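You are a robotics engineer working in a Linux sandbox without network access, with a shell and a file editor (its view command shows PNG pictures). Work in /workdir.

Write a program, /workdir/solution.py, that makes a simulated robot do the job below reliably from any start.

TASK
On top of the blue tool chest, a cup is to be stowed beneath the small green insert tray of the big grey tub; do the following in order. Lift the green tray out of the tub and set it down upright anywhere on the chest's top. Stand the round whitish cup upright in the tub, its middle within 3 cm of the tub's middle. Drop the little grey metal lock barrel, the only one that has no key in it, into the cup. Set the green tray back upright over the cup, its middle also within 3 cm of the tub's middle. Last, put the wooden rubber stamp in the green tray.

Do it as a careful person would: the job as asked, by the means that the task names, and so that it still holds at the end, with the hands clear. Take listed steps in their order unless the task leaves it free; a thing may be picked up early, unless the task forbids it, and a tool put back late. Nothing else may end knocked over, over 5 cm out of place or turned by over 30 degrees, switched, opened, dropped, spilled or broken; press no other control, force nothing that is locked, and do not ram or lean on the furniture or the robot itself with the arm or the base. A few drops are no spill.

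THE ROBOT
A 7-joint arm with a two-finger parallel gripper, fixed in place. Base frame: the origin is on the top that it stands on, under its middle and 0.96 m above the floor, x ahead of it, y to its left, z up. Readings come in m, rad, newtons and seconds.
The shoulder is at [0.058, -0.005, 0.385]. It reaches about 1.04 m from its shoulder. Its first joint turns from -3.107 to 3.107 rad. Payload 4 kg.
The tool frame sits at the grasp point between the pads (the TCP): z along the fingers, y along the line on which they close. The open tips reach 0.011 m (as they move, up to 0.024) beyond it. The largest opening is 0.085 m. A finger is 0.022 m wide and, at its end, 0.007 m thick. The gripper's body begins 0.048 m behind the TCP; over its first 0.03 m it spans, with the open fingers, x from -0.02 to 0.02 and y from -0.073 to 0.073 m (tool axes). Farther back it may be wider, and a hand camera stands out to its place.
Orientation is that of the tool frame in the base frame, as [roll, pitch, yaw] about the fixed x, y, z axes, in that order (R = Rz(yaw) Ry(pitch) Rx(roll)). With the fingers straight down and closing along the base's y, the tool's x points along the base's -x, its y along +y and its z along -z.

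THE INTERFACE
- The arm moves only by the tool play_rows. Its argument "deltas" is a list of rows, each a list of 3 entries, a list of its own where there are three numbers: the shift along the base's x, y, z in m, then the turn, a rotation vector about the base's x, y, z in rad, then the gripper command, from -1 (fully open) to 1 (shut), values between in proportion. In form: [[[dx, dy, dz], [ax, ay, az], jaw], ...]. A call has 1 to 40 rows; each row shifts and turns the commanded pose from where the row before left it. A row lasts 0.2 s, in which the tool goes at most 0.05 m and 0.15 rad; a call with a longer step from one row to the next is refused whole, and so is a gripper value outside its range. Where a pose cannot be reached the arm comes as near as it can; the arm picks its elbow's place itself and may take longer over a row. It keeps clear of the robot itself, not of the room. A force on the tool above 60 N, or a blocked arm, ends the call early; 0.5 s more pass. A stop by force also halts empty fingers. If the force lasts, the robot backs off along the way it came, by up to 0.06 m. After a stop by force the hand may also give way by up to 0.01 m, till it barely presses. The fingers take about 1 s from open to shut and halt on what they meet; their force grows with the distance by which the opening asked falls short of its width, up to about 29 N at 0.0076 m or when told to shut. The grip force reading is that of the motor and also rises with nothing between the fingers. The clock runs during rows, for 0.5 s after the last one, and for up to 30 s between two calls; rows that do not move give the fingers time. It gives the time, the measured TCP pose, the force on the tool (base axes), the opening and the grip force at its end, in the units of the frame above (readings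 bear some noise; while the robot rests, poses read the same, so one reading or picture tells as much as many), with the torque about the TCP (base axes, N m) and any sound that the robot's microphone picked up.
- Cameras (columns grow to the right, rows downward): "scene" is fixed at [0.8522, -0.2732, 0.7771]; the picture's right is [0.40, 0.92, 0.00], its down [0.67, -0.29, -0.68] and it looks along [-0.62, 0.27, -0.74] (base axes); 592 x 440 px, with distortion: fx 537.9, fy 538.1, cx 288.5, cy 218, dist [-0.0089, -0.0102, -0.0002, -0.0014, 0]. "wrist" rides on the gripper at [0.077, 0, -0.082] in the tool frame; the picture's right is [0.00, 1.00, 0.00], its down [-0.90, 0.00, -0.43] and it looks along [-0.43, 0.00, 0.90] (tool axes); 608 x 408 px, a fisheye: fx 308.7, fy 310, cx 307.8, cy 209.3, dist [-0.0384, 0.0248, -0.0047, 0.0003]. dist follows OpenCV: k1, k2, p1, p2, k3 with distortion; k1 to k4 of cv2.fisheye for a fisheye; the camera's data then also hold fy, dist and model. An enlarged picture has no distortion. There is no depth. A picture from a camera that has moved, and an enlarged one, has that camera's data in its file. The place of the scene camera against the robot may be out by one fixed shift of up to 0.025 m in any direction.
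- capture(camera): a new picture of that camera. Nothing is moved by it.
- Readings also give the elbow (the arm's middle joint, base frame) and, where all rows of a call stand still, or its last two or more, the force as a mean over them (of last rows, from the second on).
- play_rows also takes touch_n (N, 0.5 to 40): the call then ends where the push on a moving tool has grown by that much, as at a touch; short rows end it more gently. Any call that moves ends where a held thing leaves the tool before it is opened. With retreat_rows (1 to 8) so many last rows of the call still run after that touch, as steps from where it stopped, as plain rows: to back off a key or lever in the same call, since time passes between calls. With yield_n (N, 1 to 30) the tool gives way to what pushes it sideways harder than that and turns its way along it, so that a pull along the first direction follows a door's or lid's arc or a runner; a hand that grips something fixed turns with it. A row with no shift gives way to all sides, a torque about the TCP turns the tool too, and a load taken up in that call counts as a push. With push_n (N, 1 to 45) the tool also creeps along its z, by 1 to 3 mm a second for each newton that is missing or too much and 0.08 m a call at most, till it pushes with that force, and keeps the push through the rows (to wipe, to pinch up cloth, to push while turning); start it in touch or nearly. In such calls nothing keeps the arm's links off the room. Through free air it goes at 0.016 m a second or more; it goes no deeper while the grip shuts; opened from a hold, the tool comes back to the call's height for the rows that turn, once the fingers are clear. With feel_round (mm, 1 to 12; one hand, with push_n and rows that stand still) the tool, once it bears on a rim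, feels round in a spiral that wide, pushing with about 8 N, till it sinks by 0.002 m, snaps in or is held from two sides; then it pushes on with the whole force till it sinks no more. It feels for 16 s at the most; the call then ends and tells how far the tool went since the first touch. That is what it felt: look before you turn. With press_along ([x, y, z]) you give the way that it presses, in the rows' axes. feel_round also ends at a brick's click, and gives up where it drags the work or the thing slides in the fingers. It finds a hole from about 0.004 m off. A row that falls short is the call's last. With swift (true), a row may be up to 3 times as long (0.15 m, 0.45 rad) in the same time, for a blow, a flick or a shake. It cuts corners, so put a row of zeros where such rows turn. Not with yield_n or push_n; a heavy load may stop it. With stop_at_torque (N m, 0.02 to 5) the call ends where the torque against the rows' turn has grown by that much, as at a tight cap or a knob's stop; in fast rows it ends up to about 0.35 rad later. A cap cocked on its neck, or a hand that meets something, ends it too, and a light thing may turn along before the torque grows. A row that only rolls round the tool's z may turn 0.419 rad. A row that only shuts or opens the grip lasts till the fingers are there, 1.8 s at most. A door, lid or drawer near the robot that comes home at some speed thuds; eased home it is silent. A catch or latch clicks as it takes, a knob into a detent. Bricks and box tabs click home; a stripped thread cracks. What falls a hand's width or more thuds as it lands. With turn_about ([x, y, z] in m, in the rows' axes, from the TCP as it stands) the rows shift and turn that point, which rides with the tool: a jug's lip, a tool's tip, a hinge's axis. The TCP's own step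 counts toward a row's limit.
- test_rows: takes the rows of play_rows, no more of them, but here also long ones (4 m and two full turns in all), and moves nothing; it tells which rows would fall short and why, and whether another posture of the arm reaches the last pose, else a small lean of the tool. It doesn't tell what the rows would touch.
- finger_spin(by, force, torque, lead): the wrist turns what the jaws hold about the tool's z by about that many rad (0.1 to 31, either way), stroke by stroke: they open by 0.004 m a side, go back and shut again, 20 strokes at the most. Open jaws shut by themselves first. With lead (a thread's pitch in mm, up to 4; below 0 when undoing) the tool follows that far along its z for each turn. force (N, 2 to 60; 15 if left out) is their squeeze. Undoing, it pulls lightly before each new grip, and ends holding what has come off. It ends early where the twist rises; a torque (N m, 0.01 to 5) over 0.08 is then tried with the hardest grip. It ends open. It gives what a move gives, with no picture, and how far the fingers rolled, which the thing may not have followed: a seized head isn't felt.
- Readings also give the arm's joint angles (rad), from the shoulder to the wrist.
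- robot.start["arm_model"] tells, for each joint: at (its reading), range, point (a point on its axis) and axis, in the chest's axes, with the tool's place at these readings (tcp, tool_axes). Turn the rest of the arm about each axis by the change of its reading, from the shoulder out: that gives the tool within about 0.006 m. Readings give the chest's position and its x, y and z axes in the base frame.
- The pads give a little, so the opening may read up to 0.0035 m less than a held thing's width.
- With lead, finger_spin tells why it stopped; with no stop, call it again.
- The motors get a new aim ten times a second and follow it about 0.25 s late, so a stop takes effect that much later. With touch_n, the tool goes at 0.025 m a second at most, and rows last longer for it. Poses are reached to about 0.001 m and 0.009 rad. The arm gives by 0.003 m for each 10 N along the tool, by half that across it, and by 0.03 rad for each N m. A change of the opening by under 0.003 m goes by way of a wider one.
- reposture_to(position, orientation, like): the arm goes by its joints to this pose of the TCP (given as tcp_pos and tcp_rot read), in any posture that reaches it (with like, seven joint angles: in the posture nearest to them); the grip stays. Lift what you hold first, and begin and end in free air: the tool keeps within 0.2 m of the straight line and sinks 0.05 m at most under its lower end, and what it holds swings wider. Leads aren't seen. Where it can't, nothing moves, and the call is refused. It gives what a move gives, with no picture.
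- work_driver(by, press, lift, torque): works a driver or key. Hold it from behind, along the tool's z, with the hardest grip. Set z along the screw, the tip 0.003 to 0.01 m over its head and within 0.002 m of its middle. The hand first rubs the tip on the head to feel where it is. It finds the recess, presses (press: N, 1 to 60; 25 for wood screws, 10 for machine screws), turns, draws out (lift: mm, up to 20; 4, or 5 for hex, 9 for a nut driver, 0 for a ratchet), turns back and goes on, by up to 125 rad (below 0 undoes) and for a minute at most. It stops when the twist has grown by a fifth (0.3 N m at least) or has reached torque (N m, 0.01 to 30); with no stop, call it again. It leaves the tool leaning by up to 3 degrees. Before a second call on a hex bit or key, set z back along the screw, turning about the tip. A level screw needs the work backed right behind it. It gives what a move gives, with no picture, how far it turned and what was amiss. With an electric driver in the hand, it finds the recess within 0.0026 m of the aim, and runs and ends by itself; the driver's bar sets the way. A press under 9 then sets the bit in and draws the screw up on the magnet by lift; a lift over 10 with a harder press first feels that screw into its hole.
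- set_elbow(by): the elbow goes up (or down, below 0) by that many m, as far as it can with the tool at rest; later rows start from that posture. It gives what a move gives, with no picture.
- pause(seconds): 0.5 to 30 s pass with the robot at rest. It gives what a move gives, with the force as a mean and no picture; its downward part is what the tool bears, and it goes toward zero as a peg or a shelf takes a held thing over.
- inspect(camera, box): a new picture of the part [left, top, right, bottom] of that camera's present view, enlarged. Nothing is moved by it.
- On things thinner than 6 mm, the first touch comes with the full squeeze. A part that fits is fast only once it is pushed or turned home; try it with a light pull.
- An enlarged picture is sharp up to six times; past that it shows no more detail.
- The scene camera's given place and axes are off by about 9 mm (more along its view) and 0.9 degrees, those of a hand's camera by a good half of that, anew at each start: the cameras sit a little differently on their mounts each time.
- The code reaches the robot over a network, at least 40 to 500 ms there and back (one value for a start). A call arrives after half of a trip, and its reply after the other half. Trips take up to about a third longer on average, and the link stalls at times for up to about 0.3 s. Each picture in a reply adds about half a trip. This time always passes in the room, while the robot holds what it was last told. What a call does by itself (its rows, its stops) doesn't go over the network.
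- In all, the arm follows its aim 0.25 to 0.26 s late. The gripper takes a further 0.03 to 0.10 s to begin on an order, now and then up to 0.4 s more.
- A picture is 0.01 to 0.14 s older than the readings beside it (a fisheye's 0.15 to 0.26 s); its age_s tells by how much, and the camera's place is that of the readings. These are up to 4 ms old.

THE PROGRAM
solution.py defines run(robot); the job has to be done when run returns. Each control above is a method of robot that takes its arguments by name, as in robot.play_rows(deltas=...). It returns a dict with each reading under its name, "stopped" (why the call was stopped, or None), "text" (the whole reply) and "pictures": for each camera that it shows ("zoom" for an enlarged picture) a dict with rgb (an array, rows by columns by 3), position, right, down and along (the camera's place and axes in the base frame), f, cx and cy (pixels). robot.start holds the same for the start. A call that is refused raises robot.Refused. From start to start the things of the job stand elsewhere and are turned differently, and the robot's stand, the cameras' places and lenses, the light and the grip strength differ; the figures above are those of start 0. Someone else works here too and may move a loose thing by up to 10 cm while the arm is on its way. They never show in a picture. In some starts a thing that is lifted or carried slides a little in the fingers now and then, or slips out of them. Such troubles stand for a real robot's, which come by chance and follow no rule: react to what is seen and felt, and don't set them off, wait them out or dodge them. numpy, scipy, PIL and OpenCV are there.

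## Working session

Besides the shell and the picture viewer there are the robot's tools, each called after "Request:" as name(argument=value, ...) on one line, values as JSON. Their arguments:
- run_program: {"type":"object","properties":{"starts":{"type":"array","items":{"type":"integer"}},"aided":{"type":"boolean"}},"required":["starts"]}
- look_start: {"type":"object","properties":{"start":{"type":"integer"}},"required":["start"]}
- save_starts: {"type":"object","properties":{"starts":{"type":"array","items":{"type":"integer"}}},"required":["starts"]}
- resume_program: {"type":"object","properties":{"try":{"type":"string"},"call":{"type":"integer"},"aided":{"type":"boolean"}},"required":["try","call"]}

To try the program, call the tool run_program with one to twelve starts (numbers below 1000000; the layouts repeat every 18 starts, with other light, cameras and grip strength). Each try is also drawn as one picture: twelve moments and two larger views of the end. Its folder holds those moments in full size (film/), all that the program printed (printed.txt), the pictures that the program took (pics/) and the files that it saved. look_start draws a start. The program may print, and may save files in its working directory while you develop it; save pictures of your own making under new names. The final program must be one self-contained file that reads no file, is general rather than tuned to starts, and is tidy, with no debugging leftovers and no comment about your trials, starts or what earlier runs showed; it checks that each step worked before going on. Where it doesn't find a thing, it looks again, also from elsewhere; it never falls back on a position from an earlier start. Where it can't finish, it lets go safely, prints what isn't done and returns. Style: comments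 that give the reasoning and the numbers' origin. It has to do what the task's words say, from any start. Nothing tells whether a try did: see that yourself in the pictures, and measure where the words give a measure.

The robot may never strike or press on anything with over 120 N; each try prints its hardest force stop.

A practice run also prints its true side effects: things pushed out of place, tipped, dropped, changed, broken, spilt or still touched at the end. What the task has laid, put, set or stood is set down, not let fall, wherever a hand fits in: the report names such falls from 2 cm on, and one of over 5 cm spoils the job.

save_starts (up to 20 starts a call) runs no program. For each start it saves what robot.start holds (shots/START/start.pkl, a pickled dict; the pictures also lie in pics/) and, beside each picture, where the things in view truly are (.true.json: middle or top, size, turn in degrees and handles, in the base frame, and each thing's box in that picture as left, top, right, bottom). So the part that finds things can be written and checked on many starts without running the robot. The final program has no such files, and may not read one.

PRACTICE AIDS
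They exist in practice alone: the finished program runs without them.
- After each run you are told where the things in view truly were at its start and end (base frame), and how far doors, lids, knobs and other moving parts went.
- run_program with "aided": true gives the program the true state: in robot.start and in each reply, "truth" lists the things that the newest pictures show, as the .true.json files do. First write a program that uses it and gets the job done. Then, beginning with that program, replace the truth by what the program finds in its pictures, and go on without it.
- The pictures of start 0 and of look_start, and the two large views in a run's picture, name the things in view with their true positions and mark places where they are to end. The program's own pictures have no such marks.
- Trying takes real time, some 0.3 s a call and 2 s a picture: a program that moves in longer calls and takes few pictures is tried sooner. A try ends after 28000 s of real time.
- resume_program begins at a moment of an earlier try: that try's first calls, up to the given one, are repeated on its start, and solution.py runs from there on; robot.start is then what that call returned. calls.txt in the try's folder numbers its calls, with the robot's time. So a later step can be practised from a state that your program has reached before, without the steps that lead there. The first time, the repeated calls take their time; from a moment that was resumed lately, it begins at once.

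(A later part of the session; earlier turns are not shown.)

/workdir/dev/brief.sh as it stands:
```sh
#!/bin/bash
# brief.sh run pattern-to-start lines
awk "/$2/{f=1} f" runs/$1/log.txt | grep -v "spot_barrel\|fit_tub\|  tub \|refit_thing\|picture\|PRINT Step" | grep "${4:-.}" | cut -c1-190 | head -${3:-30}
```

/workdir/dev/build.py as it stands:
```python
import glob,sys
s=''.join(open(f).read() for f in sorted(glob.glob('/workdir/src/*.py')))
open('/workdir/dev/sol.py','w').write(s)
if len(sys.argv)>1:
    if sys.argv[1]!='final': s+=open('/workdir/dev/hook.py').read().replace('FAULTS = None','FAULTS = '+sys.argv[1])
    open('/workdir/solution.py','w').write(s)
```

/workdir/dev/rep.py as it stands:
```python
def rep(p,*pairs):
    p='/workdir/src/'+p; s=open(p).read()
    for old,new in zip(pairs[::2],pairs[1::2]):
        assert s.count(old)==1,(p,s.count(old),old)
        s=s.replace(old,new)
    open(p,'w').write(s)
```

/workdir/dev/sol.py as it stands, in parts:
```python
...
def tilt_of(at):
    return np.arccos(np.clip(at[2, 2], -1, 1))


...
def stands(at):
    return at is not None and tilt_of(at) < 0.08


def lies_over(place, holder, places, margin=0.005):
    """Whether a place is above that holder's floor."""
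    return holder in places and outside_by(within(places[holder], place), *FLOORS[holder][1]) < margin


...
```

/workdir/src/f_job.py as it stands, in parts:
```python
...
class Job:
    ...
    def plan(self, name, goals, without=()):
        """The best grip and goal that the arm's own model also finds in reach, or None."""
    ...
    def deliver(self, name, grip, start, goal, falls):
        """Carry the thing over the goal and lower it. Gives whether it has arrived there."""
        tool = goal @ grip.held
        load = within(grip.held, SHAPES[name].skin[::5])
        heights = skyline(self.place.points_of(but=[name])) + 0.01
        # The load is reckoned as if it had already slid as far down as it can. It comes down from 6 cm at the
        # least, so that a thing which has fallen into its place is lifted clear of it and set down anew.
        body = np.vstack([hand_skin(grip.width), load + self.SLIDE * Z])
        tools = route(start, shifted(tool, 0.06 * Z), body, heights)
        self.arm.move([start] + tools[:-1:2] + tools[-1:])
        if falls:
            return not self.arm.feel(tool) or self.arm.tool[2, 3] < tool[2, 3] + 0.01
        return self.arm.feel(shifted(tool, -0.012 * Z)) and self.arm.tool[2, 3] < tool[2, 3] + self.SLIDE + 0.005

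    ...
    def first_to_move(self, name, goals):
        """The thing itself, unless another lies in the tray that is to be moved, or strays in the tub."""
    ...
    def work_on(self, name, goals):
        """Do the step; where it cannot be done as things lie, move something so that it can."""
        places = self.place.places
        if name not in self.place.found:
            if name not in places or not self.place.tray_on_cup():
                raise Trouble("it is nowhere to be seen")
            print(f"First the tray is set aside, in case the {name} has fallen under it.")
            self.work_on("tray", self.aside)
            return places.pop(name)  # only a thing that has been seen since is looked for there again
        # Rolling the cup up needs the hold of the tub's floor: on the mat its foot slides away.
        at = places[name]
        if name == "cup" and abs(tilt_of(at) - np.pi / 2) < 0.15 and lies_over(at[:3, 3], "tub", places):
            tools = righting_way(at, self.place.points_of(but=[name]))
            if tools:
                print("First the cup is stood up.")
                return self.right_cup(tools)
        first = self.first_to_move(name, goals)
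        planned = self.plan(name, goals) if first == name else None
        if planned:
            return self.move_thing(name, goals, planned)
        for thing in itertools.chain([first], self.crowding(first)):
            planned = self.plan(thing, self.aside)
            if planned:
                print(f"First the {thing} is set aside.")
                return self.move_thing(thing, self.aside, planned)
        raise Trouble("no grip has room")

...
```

Request:
run_program(starts=[0,2,5,6,10,11,14,19], aided=true)

```text
start 0: the program ran to its end; ended at 339 s after 122 calls; force stops 0; side effects: parts tray was let fall 4 cm into its place; picture: runs/030_start0/film.png
truly, at the start (base frame, m): parts tray middle [0.395, 0.06, 0.022], turned 180.0 degrees; tool chest top top [0.23, -0.04, 0.0], turned 180.0 degrees; spare pot middle [0.48, -0.11, 0.03], turned 180.0 degrees; key tote top [0.395, 0.06, 0.004], turned -90.0 degrees; torn-seal barrel middle [0.267, -0.221, 0.006], turned 177.0 degrees; rubber stamp middle [0.527, -0.197, 0.039], turned -163.0 degrees
truly, at the end (base frame, m): parts tray middle [0.396, 0.056, 0.082], turned -180.0 degrees; tool chest top top [0.23, -0.04, 0.0], turned 180.0 degrees; spare pot middle [0.395, 0.057, 0.034], turned -113.0 degrees; rubber stamp middle [0.394, 0.055, 0.107], turned -123.0 degrees; key tote middle [0.395, 0.061, 0.05], turned -90.0 degrees; top tool chest drawer middle [0.23, 0.059, -0.088], slid to 0.0 (shut 0.0, open 0.375)
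truly, parts that move: top tool chest drawer slides from 0 (shut) to 375 (open) mm: 0 at the start, 0 to 0 on the way, 0 at the end; grease pump slides from 0 (shut) to 22 (open) mm: -0 at the start, -0 to -0 on the way, -0 at the end
That did not work: it slipped from the fingers.
Done: the cup with the barrel is under the tray, and the stamp is in the tray.

start 2: the program ran to its end; ended at 592 s after 215 calls; force stops 0; side effects: none; picture: runs/030_start2/film.png
truly, at the start (base frame, m): parts tray middle [0.395, 0.06, 0.022], turned 180.0 degrees; tool chest top top [0.23, -0.04, 0.0], turned 180.0 degrees; spare pot middle [0.48, -0.11, 0.03], turned 180.0 degrees; key tote top [0.395, 0.06, 0.004], turned -90.0 degrees; torn-seal barrel middle [0.267, -0.221, 0.006], turned 177.0 degrees; rubber stamp middle [0.522, -0.207, 0.039], turned -106.0 degrees; key tote middle [0.395, 0.06, 0.05], turned -90.0 degrees; top tool chest drawer middle [0.23, 0.059, -0.088], slid to 0.0 (shut 0.0, open 0.375)
truly, at the end (base frame, m): parts tray middle [0.398, 0.062, 0.082], turned 0.0 degrees; tool chest top top [0.23, -0.04, 0.0], turned 180.0 degrees; spare pot middle [0.396, 0.062, 0.034], turned 118.0 degrees; rubber stamp middle [0.397, 0.057, 0.107], turned -58.0 degrees; key tote middle [0.395, 0.062, 0.05], turned -90.0 degrees
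truly, parts that move: top tool chest drawer slides from 0 (shut) to 375 (open) mm: 0 at the start, 0 to 0 on the way, 0 at the end; grease pump slides from 0 (shut) to 22 (open) mm: -0 at the start, -0 to -0 on the way, -0 at the end
That did not work: it slipped from the fingers.
That did not work: it is no longer where it was seen.
First the cup is stood up.
Done: the cup with the barrel is under the tray, and the stamp is in the tray.

start 5: the program ran to its end; ended at 313 s after 121 calls; force stops 0; side effects: tray done was dropped, not set down; parts tray was let fall 6 cm into its place; picture: runs/030_start5/film.png
truly, at the start (base frame, m): parts tray middle [0.395, 0.06, 0.022], turned 180.0 degrees; tool chest top top [0.23, -0.04, 0.0], turned 180.0 degrees; spare pot middle [0.52, -0.118, 0.03], turned -10.0 degrees; key tote top [0.395, 0.06, 0.004], turned -90.0 degrees; torn-seal barrel middle [0.267, -0.221, 0.006], turned 177.0 degrees; rubber stamp middle [0.522, -0.198, 0.039], turned 8.0 degrees; key tote middle [0.395, 0.06, 0.05], turned -90.0 degrees; top tool chest drawer middle [0.23, 0.059, -0.088], slid to 0.0 (shut 0.0, open 0.375)
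truly, at the end (base frame, m): parts tray middle [0.397, 0.06, 0.082], turned 180.0 degrees; tool chest top top [0.23, -0.04, 0.0], turned 180.0 degrees; spare pot middle [0.392, 0.064, 0.034], turned 10.0 degrees; rubber stamp middle [0.396, 0.06, 0.107], turned 31.0 degrees; key tote middle [0.395, 0.06, 0.05], turned -90.0 degrees
truly, parts that move: top tool chest drawer slides from 0 (shut) to 375 (open) mm: 0 at the start, 0 to 0 on the way, 0 at the end; grease pump slides from 0 (shut) to 22 (open) mm: -0 at the start, -0 to -0 on the way, -0 at the end
That did not work: it slipped from the fingers.
Done: the cup with the barrel is under the tray, and the stamp is in the tray.

start 6: the program ran to its end; ended at 340 s after 122 calls; force stops 0; side effects: none; picture: runs/030_start6/film.png
truly, at the start (base frame, m): parts tray middle [0.395, 0.11, 0.022], turned 180.0 degrees; tool chest top top [0.23, 0.01, 0.0], turned 180.0 degrees; spare pot middle [0.48, -0.06, 0.03], turned 180.0 degrees; key tote top [0.395, 0.11, 0.004], turned -90.0 degrees; torn-seal barrel middle [0.267, -0.171, 0.006], turned 177.0 degrees; rubber stamp middle [0.465, -0.174, 0.039], turned 128.0 degrees; key tote middle [0.395, 0.11, 0.05], turned -90.0 degrees
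truly, at the end (base frame, m): parts tray middle [0.397, 0.126, 0.082], turned 178.0 degrees; tool chest top top [0.23, 0.01, 0.0], turned 180.0 degrees; spare pot middle [0.395, 0.127, 0.034], turned -138.0 degrees; key tote top [0.394, 0.116, 0.004], turned -92.0 degrees; rubber stamp middle [0.396, 0.127, 0.107], turned 178.0 degrees; key tote middle [0.394, 0.116, 0.05], turned -92.0 degrees; top tool chest drawer middle [0.23, 0.109, -0.088], slid to 0.0 (shut 0.0, open 0.375)
truly, parts that move: top tool chest drawer slides from 0 (shut) to 375 (open) mm: 0 at the start, 0 to 0 on the way, 0 at the end; second tool chest drawer slides from 0 (shut) to 375 (open) mm: 0 at the start, 0 to 0 on the way, 0 at the end; third tool chest drawer slides from 0 (shut) to 375 (open) mm: 0 at the start, 0 to 0 on the way, 0 at the end; grease pump slides from 0 (shut) to 22 (open) mm: -0 at the start, -0 to -0 on the way, -0 at the end
That did not work: it slipped from the fingers.
Done: the cup with the barrel is under the tray, and the stamp is in the tray.

start 10: the program ran to its end; ended at 456 s after 152 calls; force stops 0; side effects: none; picture: runs/030_start10/film.png
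truly, at the start (base frame, m): parts tray middle [0.395, 0.01, 0.022], turned 180.0 degrees; tool chest top top [0.23, -0.09, 0.0], turned 180.0 degrees; spare pot middle [0.492, -0.159, 0.03], turned 97.0 degrees; key tote top [0.395, 0.01, 0.004], turned -90.0 degrees; torn-seal barrel middle [0.267, -0.271, 0.006], turned 177.0 degrees; rubber stamp middle [0.5, -0.26, 0.039], turned 180.0 degrees; key tote middle [0.395, 0.01, 0.05], turned -90.0 degrees
truly, at the end (base frame, m): parts tray middle [0.398, 0.008, 0.082], turned 0.0 degrees; tool chest top top [0.23, -0.09, 0.0], turned 180.0 degrees; spare pot middle [0.397, 0.008, 0.034], turned 43.0 degrees; rubber stamp middle [0.399, 0.006, 0.107], turned -150.0 degrees; key tote middle [0.395, 0.008, 0.05], turned -90.0 degrees
truly, parts that move: top tool chest drawer slides from 0 (shut) to 375 (open) mm: 0 at the start, 0 to 0 on the way, 0 at the end; grease pump slides from 0 (shut) to 22 (open) mm: -0 at the start, -0 to -0 on the way, -0 at the end
That did not work: it slipped from the fingers.
Done: the cup with the barrel is under the tray, and the stamp is in the tray.

start 11: the program ran to its end; ended at 345 s after 122 calls; force stops 0; side effects: none; picture: runs/030_start11/film.png
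truly, at the start (base frame, m): parts tray middle [0.395, 0.11, 0.022], turned 180.0 degrees; tool chest top top [0.23, 0.01, 0.0], turned 180.0 degrees; spare pot middle [0.507, -0.058, 0.03], turned 32.0 degrees; key tote top [0.395, 0.11, 0.004], turned -90.0 degrees; torn-seal barrel middle [0.267, -0.171, 0.006], turned 177.0 degrees; rubber stamp middle [0.481, -0.17, 0.039], turned 57.0 degrees
truly, at the end (base frame, m): parts tray middle [0.397, 0.112, 0.082], turned -180.0 degrees; tool chest top top [0.23, 0.01, 0.0], turned 180.0 degrees; spare pot middle [0.396, 0.11, 0.034], turned -16.0 degrees; rubber stamp middle [0.397, 0.109, 0.107], turned 91.0 degrees; key tote middle [0.395, 0.11, 0.05], turned -90.0 degrees; top tool chest drawer middle [0.23, 0.109, -0.088], slid to 0.0 (shut 0.0, open 0.375)
truly, parts that move: top tool chest drawer slides from 0 (shut) to 375 (open) mm: 0 at the start, 0 to 0 on the way, 0 at the end; second tool chest drawer slides from 0 (shut) to 375 (open) mm: 0 at the start, 0 to 0 on the way, 0 at the end; third tool chest drawer slides from 0 (shut) to 375 (open) mm: 0 at the start, 0 to 0 on the way, 0 at the end; grease pump slides from 0 (shut) to 22 (open) mm: -0 at the start, -0 to -0 on the way, -0 at the end; fourth tool chest drawer slides from 0 (shut) to 375 (open) mm: 0 at the start, 0 to 0 on the way, 0 at the end
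That did not work: it slipped from the fingers.
Done: the cup with the barrel is under the tray, and the stamp is in the tray.

start 14: the program ran to its end; ended at 424 s after 152 calls; force stops 0; side effects: spare pot tipped; picture: runs/030_start14/film.png
truly, at the start (base frame, m): parts tray middle [0.395, 0.01, 0.022], turned 180.0 degrees; tool chest top top [0.23, -0.09, 0.0], turned 180.0 degrees; spare pot middle [0.48, -0.16, 0.03], turned 180.0 degrees; key tote top [0.395, 0.01, 0.004], turned -90.0 degrees; torn-seal barrel middle [0.267, -0.271, 0.006], turned 177.0 degrees; rubber stamp middle [0.521, -0.254, 0.039], turned -10.0 degrees; key tote middle [0.395, 0.01, 0.05], turned -90.0 degrees
truly, at the end (base frame, m): parts tray middle [0.289, -0.181, 0.018], turned -180.0 degrees; tool chest top top [0.23, -0.09, 0.0], turned 180.0 degrees; spare pot middle [0.437, 0.047, 0.034], turned -179.0 degrees; key tote top [0.395, 0.01, 0.004], turned -90.0 degrees; torn-seal barrel middle [0.267, -0.271, 0.006], turned 177.0 degrees; rubber stamp middle [0.521, -0.254, 0.039], turned -10.0 degrees; key tote middle [0.395, 0.01, 0.05], turned -90.0 degrees
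truly, parts that move: top tool chest drawer slides from 0 (shut) to 375 (open) mm: 0 at the start, 0 to 0 on the way, 0 at the end; second tool chest drawer slides from 0 (shut) to 375 (open) mm: 0 at the start, 0 to 0 on the way, 0 at the end; third tool chest drawer slides from 0 (shut) to 375 (open) mm: 0 at the start, 0 to 0 on the way, 0 at the end; grease pump slides from 0 (shut) to 22 (open) mm: -0 at the start, -0 to -0 on the way, -0 at the end
That did not work: it slipped from the fingers.
That did not work: it is no longer where it was seen.
Stopped: 10 rounds did not suffice to stand the cup in the tub. Not done: stand the cup in the tub; drop the barrel into the cup; set the tray over the cup; put the stamp in the tray.

start 19: the program ran to its end; ended at 365 s after 121 calls; force stops 0; side effects: none; picture: runs/030_start19/film.png
truly, at the start (base frame, m): parts tray middle [0.395, 0.06, 0.022], turned 180.0 degrees; tool chest top top [0.23, -0.04, 0.0], turned 180.0 degrees; spare pot middle [0.48, -0.11, 0.03], turned 180.0 degrees; key tote top [0.395, 0.06, 0.004], turned -90.0 degrees; torn-seal barrel middle [0.267, -0.221, 0.006], turned 177.0 degrees; rubber stamp middle [0.465, -0.201, 0.039], turned 73.0 degrees; key tote middle [0.395, 0.06, 0.05], turned -90.0 degrees
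truly, at the end (base frame, m): parts tray middle [0.395, 0.064, 0.082], turned -180.0 degrees; tool chest top top [0.23, -0.04, 0.0], turned 180.0 degrees; spare pot middle [0.396, 0.061, 0.034], turned 95.0 degrees; rubber stamp middle [0.395, 0.06, 0.107], turned 121.0 degrees; key tote middle [0.395, 0.06, 0.05], turned -90.0 degrees
truly, parts that move: top tool chest drawer slides from 0 (shut) to 375 (open) mm: 0 at the start, 0 to 0 on the way, 0 at the end; grease pump slides from 0 (shut) to 22 (open) mm: -0 at the start, -0 to -0 on the way, -0 at the end
That did not work: it slipped from the fingers.
Done: the cup with the barrel is under the tray, and the stamp is in the tray.
```

```bash
cd /workdir && for s in 030_start5 030_start0; do echo == $s; grep -n "INJECT\|PRINT" runs/$s/log.txt | cut -c1-100 | tr '\n' ';'; echo; dev/brief.sh $s "INJECT slip tray" 16 "  tray \|INJECT\|PLAN tray\|w 0.00[1-9].* F" | cut -c1-180 | head -12; done; dev/brief.sh 030_start14 "INJECT slip cup" 14 "  cup \|INJECT\|PLAN\|PRINT\|CHECK\|search" | cut -c1-160
```

```text
== 030_start5
26:PRINT Step: set the tray down on the chest.;57:PRINT Step: stand the cup in the tub.;88:PRINT Step: drop the barrel into the cup.;119:PRINT Step: set the tray over the cup.;134:INJECT slip tray [0.4004, -0.2047, 0.1529];135:PRINT That did not work: it slipped from the fingers.;169:PRINT Step: set the tray over the cup.;184:INJECT slip tray [0.4697, -0.0006, 0.166];185:PRINT That did not work: it slipped from the fingers.;215:PRINT Step: set the tray over the cup.;244:PRINT Step: put the stamp in the tray.;273:PRINT Done: the cup with the barrel is under the tray, and the stamp is in the tray.;
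INJECT slip tray [0.4004, -0.2047, 0.1529]
      tray [0.394, -0.135, 0.018] yaw -84 tilt 0  ERR [-1, -1, 0] true tilt 0
      tray [0.394, -0.135, 0.018] yaw -83 tilt 0  ERR [-1, -1, 0] true tilt 0
PLAN tray onto_cup 0.1s grip [0.402, -0.202, 0.031] yaw 7 tilt 173 open 0.03 cost 0.19 goal [0.396, 0.062, 0.082] yaw 0 tilt 0 tool [0.464, 0.062, 0.095] yaw 90 tilt 173
  [79] t210.8 rows 7 tcp [0.4014, -0.2031, 0.0313] [-3.023, -0.005, 0.118] w 0.0027 F [0.0, -0.5, -1.0]  
  [80] t214.6 rows 16 tcp [0.4697, -0.0008, 0.166] [-3.048, 0.009, 1.258] w 0.0027 F [-0.2, 0.2, -1.2]  
INJECT slip tray [0.4697, -0.0006, 0.166]
      tray [0.404, 0.029, 0.082] yaw -3 tilt 0  ERR [0, 1, 1] true tilt 0
      tray [0.404, 0.029, 0.082] yaw -3 tilt 0  ERR [0, 1, 1] true tilt 0
PLAN tray onto_cup 0.1s grip [0.472, 0.026, 0.095] yaw 87 tilt 173 open 0.03 cost 0.27 goal [0.396, 0.062, 0.082] yaw 0 tilt 0 tool [0.464, 0.062, 0.095] yaw 90 tilt 173
  [98] t255.1 rows 7 tcp [0.4724, 0.0255, 0.0943] [-3.025, -0.005, 1.517] w 0.0028 F [-0.3, -0.9, -0.9]  
  [99] t257.1 rows 7 tcp [0.4626, 0.0614, 0.1556] [-3.018, 0.0, 1.571] w 0.0028 F [0.0, 0.0, -1.4]  
== 030_start0
28:PRINT Step: set the tray down on the chest.;59:PRINT Step: stand the cup in the tub.;90:PRINT Step: drop the barrel into the cup.;121:PRINT Step: set the tray over the cup.;136:INJECT slip tray [0.4071, -0.074, 0.1642];137:PRINT That did not work: it slipped from the fingers.;171:PRINT Step: set the tray over the cup.;186:INJECT slip tray [0.4729, -0.0025, 0.1663];187:PRINT That did not work: it slipped from the fingers.;217:PRINT Step: set the tray over the cup.;246:PRINT Step: put the stamp in the tray.;275:PRINT Done: the cup with the barrel is under the tray, and the stamp is in the tray.;
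INJECT slip tray [0.4071, -0.074, 0.1642]
      tray [0.406, -0.092, 0.018] yaw 3 tilt 0  ERR [0, -3, 0] true tilt 0
      tray [0.407, -0.092, 0.018] yaw 3 tilt 0  ERR [1, -3, 0] true tilt 0
PLAN tray onto_cup 0.1s grip [0.475, -0.089, 0.031] yaw -87 tilt 173 open 0.03 cost 0.25 goal [0.395, 0.056, 0.082] yaw 0 tilt 0 tool [0.462, 0.056, 0.095] yaw -90 tilt 173
  [80] t227.8 rows 7 tcp [0.4749, -0.0892, 0.03] [3.023, -0.004, -1.515] w 0.003 F [0.1, 0.2, -0.1]  
  [81] t230.9 rows 11 tcp [0.473, -0.0021, 0.1665] [3.017, -0.002, -1.553] w 0.003 F [0.6, -0.6, -0.6]  
INJECT slip tray [0.4729, -0.0025, 0.1663]
      tray [0.406, 0.027, 0.082] yaw -4 tilt 0  ERR [0, -2, 1] true tilt 0
      tray [0.406, 0.027, 0.082] yaw -4 tilt 0  ERR [0, -2, 1] true tilt 0
PLAN tray onto_cup 0.1s grip [0.474, 0.023, 0.095] yaw 86 tilt 173 open 0.03 cost 0.26 goal [0.395, 0.056, 0.082] yaw 0 tilt 0 tool [0.462, 0.056, 0.095] yaw 90 tilt 173
  [99] t278.2 rows 7 tcp [0.4752, 0.0226, 0.0937] [-3.025, 0.007, 1.503] w 0.0025 F [0.4, -0.3, 0.4]  
  [100] t280.4 rows 7 tcp [0.4602, 0.0554, 0.1546] [-3.02, -0.004, 1.572] w 0.0025 F [0.5, -0.2, -0.9]  
INJECT slip cup [0.4238, -0.0919, 0.1885]
PRINT That did not work: it slipped from the fingers.
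    search_thing cup q 0.77
      cup [0.436, 0.046, 0.05] yaw 125 tilt 103  ERR [-1, -1, 16] true tilt 180
    search_thing cup q 0.62
      cup [0.44, 0.046, 0.044] yaw -129 tilt 90  ERR [3, -1, 10] true tilt 180
PLAN cup into_tub 0.2s grip [0.44, 0.046, 0.088] yaw 51 tilt 180 open 0.085 cost 0.08 goal [0.356, 0.01, 0.044] yaw -90 tilt 90 tool [0.356, 0.01, 0.088] yaw 90
PRINT That did not work: it is no longer where it was seen.
    search_thing cup q 0.75
      cup [0.435, 0.046, 0.05] yaw 115 tilt 103  ERR [-2, -1, 16] true tilt 180
    search_thing cup q 0.66
      cup [0.44, 0.046, 0.044] yaw -126 tilt 90  ERR [3, -1, 10] true tilt 180
PLAN cup into_tub 0.2s grip [0.44, 0.046, 0.088] yaw 54 tilt 180 open 0.085 cost 0.08 goal [0.356, 0.01, 0.044] yaw -90 tilt 90 tool [0.356, 0.01, 0.088] yaw 90
PRINT That did not work: it is no longer where it was seen.
```

```bash
cd /workdir && export OMP_NUM_THREADS=1 && python3 - <<'E'
import sys; sys.path.insert(0,'dev')
from rep import rep
rep('f_job.py','''        first = self.first_to_move(name, goals)
        planned = self.plan(name, goals) if first == name else None
''','''        # What has fallen into its place has not been set down there, so it is taken right out and put in anew.
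        # That does not go for the barrel, which is to be dropped, or for a cup that has yet to be stood up.
        fell_in = (in_tub and name not in self.set_down and goals not in (self.aside, self.into_cup)
                   and (name != "cup" or stands(at)))
        first = self.first_to_move(name, goals)
        planned = self.plan(name, goals) if first == name and not fell_in else None
''','''        at = places[name]
        if name == "cup" and abs(tilt_of(at) - np.pi / 2) < 0.15 and lies_over(at[:3, 3], "tub", places):
''','''        if name == "cup" and in_tub and abs(tilt_of(at) - np.pi / 2) < 0.15:
''','''        # Rolling the cup up needs''','''        at = places[name]
        in_tub = lies_over(at[:3, 3], "tub", places)
        # Rolling the cup up needs''',
'''It comes down from 6 cm at the
        # least, so that a thing which has fallen into its place is lifted clear of it and set down anew.
''','''It comes down from 6 cm at the
        # least, so that even on a short way it is lifted well clear.
''')
E
python3 dev/build.py "dict(slip=['tray','cup'],n=2,move=0,seed=3,lo=0.3,hi=1)"; grep "PRINT\|INJECT\|  cup \|  tub " runs/030_start6/log.txt | cut -c1-100 | sed -n 4,26p
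```

```text
INJECT slip tray [0.4287, -0.0747, 0.1733]
PRINT That did not work: it slipped from the fingers.
      tub [0.395, 0.117, 0.05] yaw -2 tilt 0  ERR [1, 0, 0] true tilt 0
      cup [0.511, -0.066, 0.03] yaw 24 tilt 0  ERR [1, 2, 0] true tilt 0
      tub [0.395, 0.117, 0.05] yaw -2 tilt 0  ERR [1, 0, 0] true tilt 0
      cup [0.511, -0.067, 0.03] yaw 18 tilt 0  ERR [1, 1, 0] true tilt 0
PRINT Step: set the tray down on the chest.
      tub [0.395, 0.117, 0.05] yaw -2 tilt 0  ERR [1, 0, 0] true tilt 0
      cup [0.511, -0.066, 0.03] yaw 21 tilt 0  ERR [1, 2, 0] true tilt 0
PRINT Step: stand the cup in the tub.
      tub [0.395, 0.117, 0.05] yaw -2 tilt 0  ERR [1, 0, 0] true tilt 0
      cup [0.397, 0.117, 0.034] yaw 52 tilt 0  ERR [2, 1, 0] true tilt 0
PRINT Step: drop the barrel into the cup.
      tub [0.395, 0.117, 0.05] yaw -2 tilt 0  ERR [1, 0, 0] true tilt 0
      cup [0.397, 0.117, 0.034] yaw 43 tilt 0  ERR [2, 1, 0] true tilt 0
PRINT Step: set the tray over the cup.
INJECT slip tray [0.4558, 0.0428, 0.1646]
PRINT That did not work: it slipped from the fingers.
      tub [0.395, 0.117, 0.05] yaw -2 tilt 0  ERR [1, 1, 0] true tilt 0
      cup [0.396, 0.128, 0.034] yaw 45 tilt 0  ERR [1, 2, 0] true tilt 0
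      tub [0.395, 0.117, 0.05] yaw -2 tilt 0  ERR [1, 1, 0] true tilt 0
      cup [0.396, 0.129, 0.034] yaw 45 tilt 0  ERR [1, 3, 0] true tilt 0
PRINT Step: set the tray over the cup.
```

Request:
run_program(starts=[0,5,7,9,13,15], aided=true)

```text
start 0: the program ran to its end; ended at 529 s after 182 calls; force stops 0; side effects: tray done tipped; tray done was dropped, not set down; parts tray was let fall 9 cm into its place; picture: runs/031_start0/film.png
truly, at the start (base frame, m): parts tray middle [0.395, 0.06, 0.022], turned 180.0 degrees; tool chest top top [0.23, -0.04, 0.0], turned 180.0 degrees; spare pot middle [0.48, -0.11, 0.03], turned 180.0 degrees; key tote top [0.395, 0.06, 0.004], turned -90.0 degrees; torn-seal barrel middle [0.267, -0.221, 0.006], turned 177.0 degrees; rubber stamp middle [0.527, -0.197, 0.039], turned -163.0 degrees
truly, at the end (base frame, m): parts tray middle [0.373, -0.1, 0.048], turned -160.0 degrees; tool chest top top [0.23, -0.04, 0.0], turned 180.0 degrees; spare pot middle [0.395, 0.059, 0.034], turned -105.0 degrees; key tote top [0.395, 0.061, 0.004], turned -90.0 degrees; torn-seal barrel middle [0.398, 0.062, 0.014], turned 141.0 degrees; rubber stamp middle [0.527, -0.197, 0.039], turned -163.0 degrees; key tote middle [0.395, 0.061, 0.05], turned -90.0 degrees
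truly, parts that move: top tool chest drawer slides from 0 (shut) to 375 (open) mm: 0 at the start, 0 to 0 on the way, 0 at the end; grease pump slides from 0 (shut) to 22 (open) mm: -0 at the start, -0 to -0 on the way, -0 at the end
That did not work: it slipped from the fingers.
That did not work: it is no longer where it was seen.
Stopped: 10 rounds did not suffice to set the tray over the cup. Not done: set the tray over the cup; put the stamp in the tray.

start 5: the program ran to its end; ended at 439 s after 167 calls; force stops 0; side effects: none; picture: runs/031_start5/film.png
truly, at the start (base frame, m): parts tray middle [0.395, 0.06, 0.022], turned 180.0 degrees; tool chest top top [0.23, -0.04, 0.0], turned 180.0 degrees; spare pot middle [0.52, -0.118, 0.03], turned -10.0 degrees; key tote top [0.395, 0.06, 0.004], turned -90.0 degrees; torn-seal barrel middle [0.267, -0.221, 0.006], turned 177.0 degrees; rubber stamp middle [0.522, -0.198, 0.039], turned 8.0 degrees; key tote middle [0.395, 0.06, 0.05], turned -90.0 degrees; top tool chest drawer middle [0.23, 0.059, -0.088], slid to 0.0 (shut 0.0, open 0.375)
truly, at the end (base frame, m): parts tray middle [0.396, 0.06, 0.082], turned -178.0 degrees; tool chest top top [0.23, -0.04, 0.0], turned 180.0 degrees; spare pot middle [0.396, 0.059, 0.034], turned 7.0 degrees; rubber stamp middle [0.395, 0.059, 0.107], turned 32.0 degrees; key tote middle [0.396, 0.057, 0.05], turned -89.0 degrees
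truly, parts that move: top tool chest drawer slides from 0 (shut) to 375 (open) mm: 0 at the start, 0 to 0 on the way, 0 at the end; grease pump slides from 0 (shut) to 22 (open) mm: -0 at the start, -0 to -0 on the way, -0 at the end
That did not work: it is no longer where it was seen.
That did not work: it slipped from the fingers.
That did not work: the arm fell short.
Done: the cup with the barrel is under the tray, and the stamp is in the tray.

start 7: the program ran to its end; ended at 312 s after 121 calls; force stops 0; side effects: tray done was dropped, not set down; parts tray was let fall 11 cm into its place; picture: runs/031_start7/film.png
truly, at the start (base frame, m): parts tray middle [0.395, 0.06, 0.022], turned 180.0 degrees; tool chest top top [0.23, -0.04, 0.0], turned 180.0 degrees; spare pot middle [0.48, -0.11, 0.03], turned 180.0 degrees; key tote top [0.395, 0.06, 0.004], turned -90.0 degrees; torn-seal barrel middle [0.267, -0.221, 0.006], turned 177.0 degrees; rubber stamp middle [0.513, -0.202, 0.039], turned 59.0 degrees; key tote middle [0.395, 0.06, 0.05], turned -90.0 degrees
truly, at the end (base frame, m): parts tray middle [0.396, 0.06, 0.082], turned 0.0 degrees; tool chest top top [0.23, -0.04, 0.0], turned 180.0 degrees; spare pot middle [0.397, 0.06, 0.034], turned -103.0 degrees; rubber stamp middle [0.394, 0.058, 0.107], turned 91.0 degrees; key tote middle [0.395, 0.059, 0.05], turned -90.0 degrees
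truly, parts that move: top tool chest drawer slides from 0 (shut) to 375 (open) mm: 0 at the start, 0 to 0 on the way, 0 at the end; grease pump slides from 0 (shut) to 22 (open) mm: -0 at the start, -0 to -0 on the way, -0 at the end
That did not work: it slipped from the fingers.
Done: the cup with the barrel is under the tray, and the stamp is in the tray.

start 9: the program ran to its end; ended at 343 s after 136 calls; force stops 0; side effects: none; picture: runs/031_start9/film.png
truly, at the start (base frame, m): parts tray middle [0.395, 0.06, 0.022], turned 180.0 degrees; tool chest top top [0.23, -0.04, 0.0], turned 180.0 degrees; spare pot middle [0.48, -0.11, 0.03], turned 180.0 degrees; key tote top [0.395, 0.06, 0.004], turned -90.0 degrees; torn-seal barrel middle [0.267, -0.221, 0.006], turned 177.0 degrees; rubber stamp middle [0.476, -0.198, 0.039], turned 102.0 degrees; key tote middle [0.395, 0.06, 0.05], turned -90.0 degrees
truly, at the end (base frame, m): parts tray middle [0.396, 0.063, 0.082], turned -1.0 degrees; tool chest top top [0.23, -0.04, 0.0], turned 180.0 degrees; spare pot middle [0.396, 0.061, 0.034], turned -155.0 degrees; rubber stamp middle [0.394, 0.061, 0.107], turned 149.0 degrees; key tote middle [0.396, 0.059, 0.05], turned -91.0 degrees; top tool chest drawer middle [0.23, 0.059, -0.088], slid to 0.0 (shut 0.0, open 0.375)
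truly, parts that move: top tool chest drawer slides from 0 (shut) to 375 (open) mm: 0 at the start, 0 to 0 on the way, 0 at the end; grease pump slides from 0 (shut) to 22 (open) mm: -0 at the start, -0 to -0 on the way, -0 at the end
That did not work: it slipped from the fingers.
That did not work: the fingers touched something before they were round it.
Done: the cup with the barrel is under the tray, and the stamp is in the tray.

start 13: the program ran to its end; ended at 547 s after 170 calls; force stops 0; side effects: spare pot tipped; spare pot was dropped, not set down; picture: runs/031_start13/film.png
truly, at the start (base frame, m): parts tray middle [0.395, 0.06, 0.022], turned 180.0 degrees; tool chest top top [0.23, -0.04, 0.0], turned 180.0 degrees; spare pot middle [0.5, -0.108, 0.03], turned 117.0 degrees; key tote top [0.395, 0.06, 0.004], turned -90.0 degrees; torn-seal barrel middle [0.267, -0.221, 0.006], turned 177.0 degrees; rubber stamp middle [0.42, -0.239, 0.039], turned 0.0 degrees; key tote middle [0.395, 0.06, 0.05], turned -90.0 degrees
truly, at the end (base frame, m): parts tray middle [0.289, -0.13, 0.018], turned -180.0 degrees; tool chest top top [0.23, -0.04, 0.0], turned 180.0 degrees; key tote top [0.395, 0.06, 0.004], turned -90.0 degrees; torn-seal barrel middle [0.267, -0.221, 0.006], turned 177.0 degrees; rubber stamp middle [0.419, -0.24, 0.039], turned -1.0 degrees; key tote middle [0.395, 0.06, 0.05], turned -90.0 degrees
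truly, parts that move: top tool chest drawer slides from 0 (shut) to 375 (open) mm: 0 at the start, 0 to 0 on the way, 0 at the end; grease pump slides from 0 (shut) to 22 (open) mm: -0 at the start, -0 to -0 on the way, -0 at the end
That did not work: it slipped from the fingers.
That did not work: it is nowhere to be seen.
Stopped: 10 rounds did not suffice to stand the cup in the tub. Not done: stand the cup in the tub; drop the barrel into the cup; set the tray over the cup; put the stamp in the tray.

start 15: the program ran to its end; ended at 454 s after 160 calls; force stops 0; side effects: none; picture: runs/031_start15/film.png
truly, at the start (base frame, m): parts tray middle [0.395, 0.01, 0.022], turned 180.0 degrees; tool chest top top [0.23, -0.09, 0.0], turned 180.0 degrees; spare pot middle [0.493, -0.173, 0.03], turned 126.0 degrees; key tote top [0.395, 0.01, 0.004], turned -90.0 degrees; torn-seal barrel middle [0.267, -0.271, 0.006], turned 177.0 degrees; rubber stamp middle [0.527, -0.277, 0.039], turned 109.0 degrees
truly, at the end (base frame, m): parts tray middle [0.398, 0.013, 0.082], turned -179.0 degrees; tool chest top top [0.23, -0.09, 0.0], turned 180.0 degrees; spare pot middle [0.398, 0.011, 0.034], turned 159.0 degrees; rubber stamp middle [0.398, 0.011, 0.107], turned 150.0 degrees; key tote middle [0.395, 0.01, 0.05], turned -90.0 degrees; top tool chest drawer middle [0.23, 0.009, -0.088], slid to 0.0 (shut 0.0, open 0.375)
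truly, parts that move: top tool chest drawer slides from 0 (shut) to 375 (open) mm: 0 at the start, 0 to 0 on the way, 0 at the end; second tool chest drawer slides from 0 (shut) to 375 (open) mm: 0 at the start, 0 to 0 on the way, 0 at the end; grease pump slides from 0 (shut) to 22 (open) mm: -0 at the start, -0 to -0 on the way, -0 at the end
That did not work: it slipped from the fingers.
First the cup is set aside.
That did not work: the arm fell short.
Done: the cup with the barrel is under the tray, and the stamp is in the tray.
```

```bash
cd /workdir; for s in 031_start7; do echo == $s; grep -n "INJECT\|PRINT" runs/$s/log.txt | cut -c1-100 | tr '\n' ';'; echo; dev/brief.sh $s "INJECT slip tray" 18 "  tray \|INJECT\|PLAN tray\|w 0.00[1-9].* F" | cut -c1-190; done; echo == 0; dev/brief.sh 031_start0 "INJECT slip tray" 40 "  tray \|INJECT\|PLAN\|PRINT\|CHECK\|search" | cut -c1-160 | tail -26 | head -16; echo == 13;  dev/brief.sh 031_start13 "INJECT slip cup" 4 "  cup \|INJECT\|PLAN\|PRINT\|CHECK\|search" | cut -c1-160; for s in 5 15; do echo == $s; grep -B5 "fell short" runs/031_start$s/log.txt | cut -c1-230; done
```

```text
== 031_start7
26:PRINT Step: set the tray down on the chest.;41:INJECT slip tray [0.4627, 0.0611, 0.1344];42:PRINT That did not work: it slipped from the fingers.;74:PRINT Step: set the tray down on the chest.;89:INJECT slip tray [0.3544, 0.0333, 0.1805];90:PRINT That did not work: it slipped from the fingers.;124:PRINT Step: set the tray down on the chest.;155:PRINT Step: stand the cup in the tub.;186:PRINT Step: drop the barrel into the cup.;217:PRINT Step: set the tray over the cup.;246:PRINT Step: put the stamp in the tray.;275:PRINT Done: the cup with the barrel is under the tray, and the stamp is in the tray.;
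INJECT slip tray [0.4627, 0.0611, 0.1344]
      tray [0.413, 0.075, 0.022] yaw 12 tilt 0  ERR [0, 1, 0] true tilt 0
      tray [0.413, 0.075, 0.022] yaw 12 tilt 0  ERR [0, 1, 0] true tilt 0
PLAN tray aside 0.2s grip [0.348, 0.061, 0.035] yaw 102 tilt 180 open 0.03 cost 0.46 goal [0.29, -0.13, 0.018] yaw -180 tilt 0 tool [0.358, -0.13, 0.031] yaw -90 tilt 173
  [34] t83.6 rows 7 tcp [0.3515, 0.0627, 0.0385] [3.119, 0.0, 1.786] w 0.0043 F [-0.8, -0.6, 5.0]  
  [35] t85.9 rows 9 tcp [0.3545, 0.0333, 0.1806] [-3.1, 0.011, 1.227] w 0.0027 F [-0.7, -0.4, -0.8]  
INJECT slip tray [0.3544, 0.0333, 0.1805]
      tray [0.416, 0.038, 0.022] yaw 3 tilt 0  ERR [0, 0, 0] true tilt 0
      tray [0.416, 0.038, 0.022] yaw 3 tilt 0  ERR [0, 0, 0] true tilt 0
PLAN tray aside 0.3s grip [0.35, 0.034, 0.035] yaw 93 tilt 180 open 0.03 cost 0.45 goal [0.29, -0.13, 0.018] yaw -180 tilt 0 tool [0.358, -0.13, 0.031] yaw -90 tilt 173
  [53] t130.0 rows 7 tcp [0.3524, 0.0345, 0.0382] [3.117, 0.0, 1.635] w 0.0044 F [-1.2, 0.5, 5.8]  
  [54] t136.6 rows 30 tcp [0.3558, -0.1304, 0.0855] [3.047, -0.007, -1.567] w 0.0027 F [0.1, -0.4, -1.3]  
  [55] t140.5 rows 19 T tcp [0.3574, -0.1297, 0.0302] [3.025, 0.004, -1.576] w 0.0027 F [0.2, -0.5, 0.7] stopped in row 16: the force on the tool changed by as much as was asked; the command
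      tray [0.292, -0.13, 0.018] yaw 180 tilt 0  ERR [3, -1, 0] true tilt 0
  [68] t171.1 rows 7 tcp [0.4689, -0.1446, 0.0544] [3.141, -0.001, -0.344] w 0.0051 F [0.2, 0.1, 0.1]  
  [69] t176.8 rows 26 tcp [0.4284, 0.0391, 0.1188] [-3.14, 0.002, 1.045] w 0.0051 F [0.0, -0.7, 0.8]  
  [70] t180.9 rows 21 T tcp [0.4292, 0.0399, 0.0584] [-3.14, 0.002, 1.045] w 0.0051 F [0.2, 0.4, 0.7] stopped in row 18: the force on the tool changed by as much as was asked; the commanded 
      tray [0.292, -0.13, 0.018] yaw 180 tilt 0  ERR [3, -1, 0] true tilt 0
== 0
    search_thing tray q 0.90
      tray [0.374, -0.101, 0.051] yaw 20 tilt 83  ERR [1, -1, 3] true tilt 83
    search_thing tray q 0.89
      tray [0.374, -0.101, 0.051] yaw 20 tilt 83  ERR [1, -1, 3] true tilt 83
PLAN tray onto_cup 0.0s grip [0.444, -0.094, 0.062] yaw -65 tilt 126 open 0.03 cost 2.00 goal [0.395, 0.058, 0.082] yaw 0 tilt 0 tool [0.464, 0.067, 0.1] yaw -8
PRINT That did not work: it is no longer where it was seen.
    search_thing tray q 0.90
      tray [0.374, -0.101, 0.051] yaw 20 tilt 83  ERR [1, -1, 3] true tilt 83
    search_thing tray q 0.89
      tray [0.374, -0.101, 0.05] yaw 20 tilt 83  ERR [1, -1, 2] true tilt 83
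PLAN tray onto_cup 0.0s grip [0.444, -0.094, 0.061] yaw -65 tilt 126 open 0.03 cost 2.00 goal [0.395, 0.058, 0.082] yaw 0 tilt 0 tool [0.464, 0.067, 0.1] yaw -8
PRINT That did not work: it is no longer where it was seen.
    search_thing tray q 0.90
      tray [0.374, -0.101, 0.051] yaw 20 tilt 83  ERR [1, -1, 3] true tilt 83
    search_thing tray q 0.89
      tray [0.374, -0.101, 0.05] yaw 20 tilt 83  ERR [1, -1, 2] true tilt 83
== 13
INJECT slip cup [0.4923, -0.1466, 0.1786]
PRINT That did not work: it slipped from the fingers.
      cup [0.514, -0.111, 0.03] yaw -17 tilt 0  ERR [0, 1, 0] true tilt 0
      cup [0.514, -0.112, 0.03] yaw -21 tilt 0  ERR [0, 0, 0] true tilt 0
== 5
  [93] t244.2 rows 7 tcp [0.4056, -0.1735, 0.0306] [-3.019, 0.002, 0.808] w 0.0029 F [0.5, 0.3, 1.2]  
  [94] t247.4 rows 13 tcp [0.4586, -0.0504, 0.1667] [-3.028, -0.005, 1.229] w 0.0029 F [-0.9, 0.5, -0.5]  
  [95] t249.4 rows 5 tcp [0.4586, -0.0503, 0.1665] [-3.028, -0.007, 1.228] w 0.028 F [-0.5, 0.6, -0.3]  
  [96] t251.6 rows 6 tcp [0.4585, -0.05, 0.1662] [-3.033, -0.003, 1.229] w 0.0029 F [0.2, 0.1, -0.3]  
INJECT slip tray [0.4585, -0.05, 0.1662]
PRINT That did not work: the arm fell short.
== 15
  [94] t259.6 rows 7 tcp [0.3738, -0.2715, 0.0309] [-3.027, -0.002, 0.016] w 0.003 F [0.8, 0.7, 0.5]  
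  [95] t262.9 rows 14 tcp [0.4598, -0.1152, 0.1691] [-3.051, 0.003, 0.951] w 0.003 F [0.6, -0.2, -0.2]  
  [96] t264.9 rows 5 tcp [0.46, -0.1157, 0.1688] [-3.049, 0.001, 0.951] w 0.0279 F [0.4, -0.3, -0.5]  
  [97] t267.2 rows 6 tcp [0.4605, -0.1155, 0.1688] [-3.051, 0.001, 0.951] w 0.003 F [0.4, -0.5, -0.2]  
INJECT slip tray [0.4605, -0.1155, 0.1688]
PRINT That did not work: the arm fell short.
```

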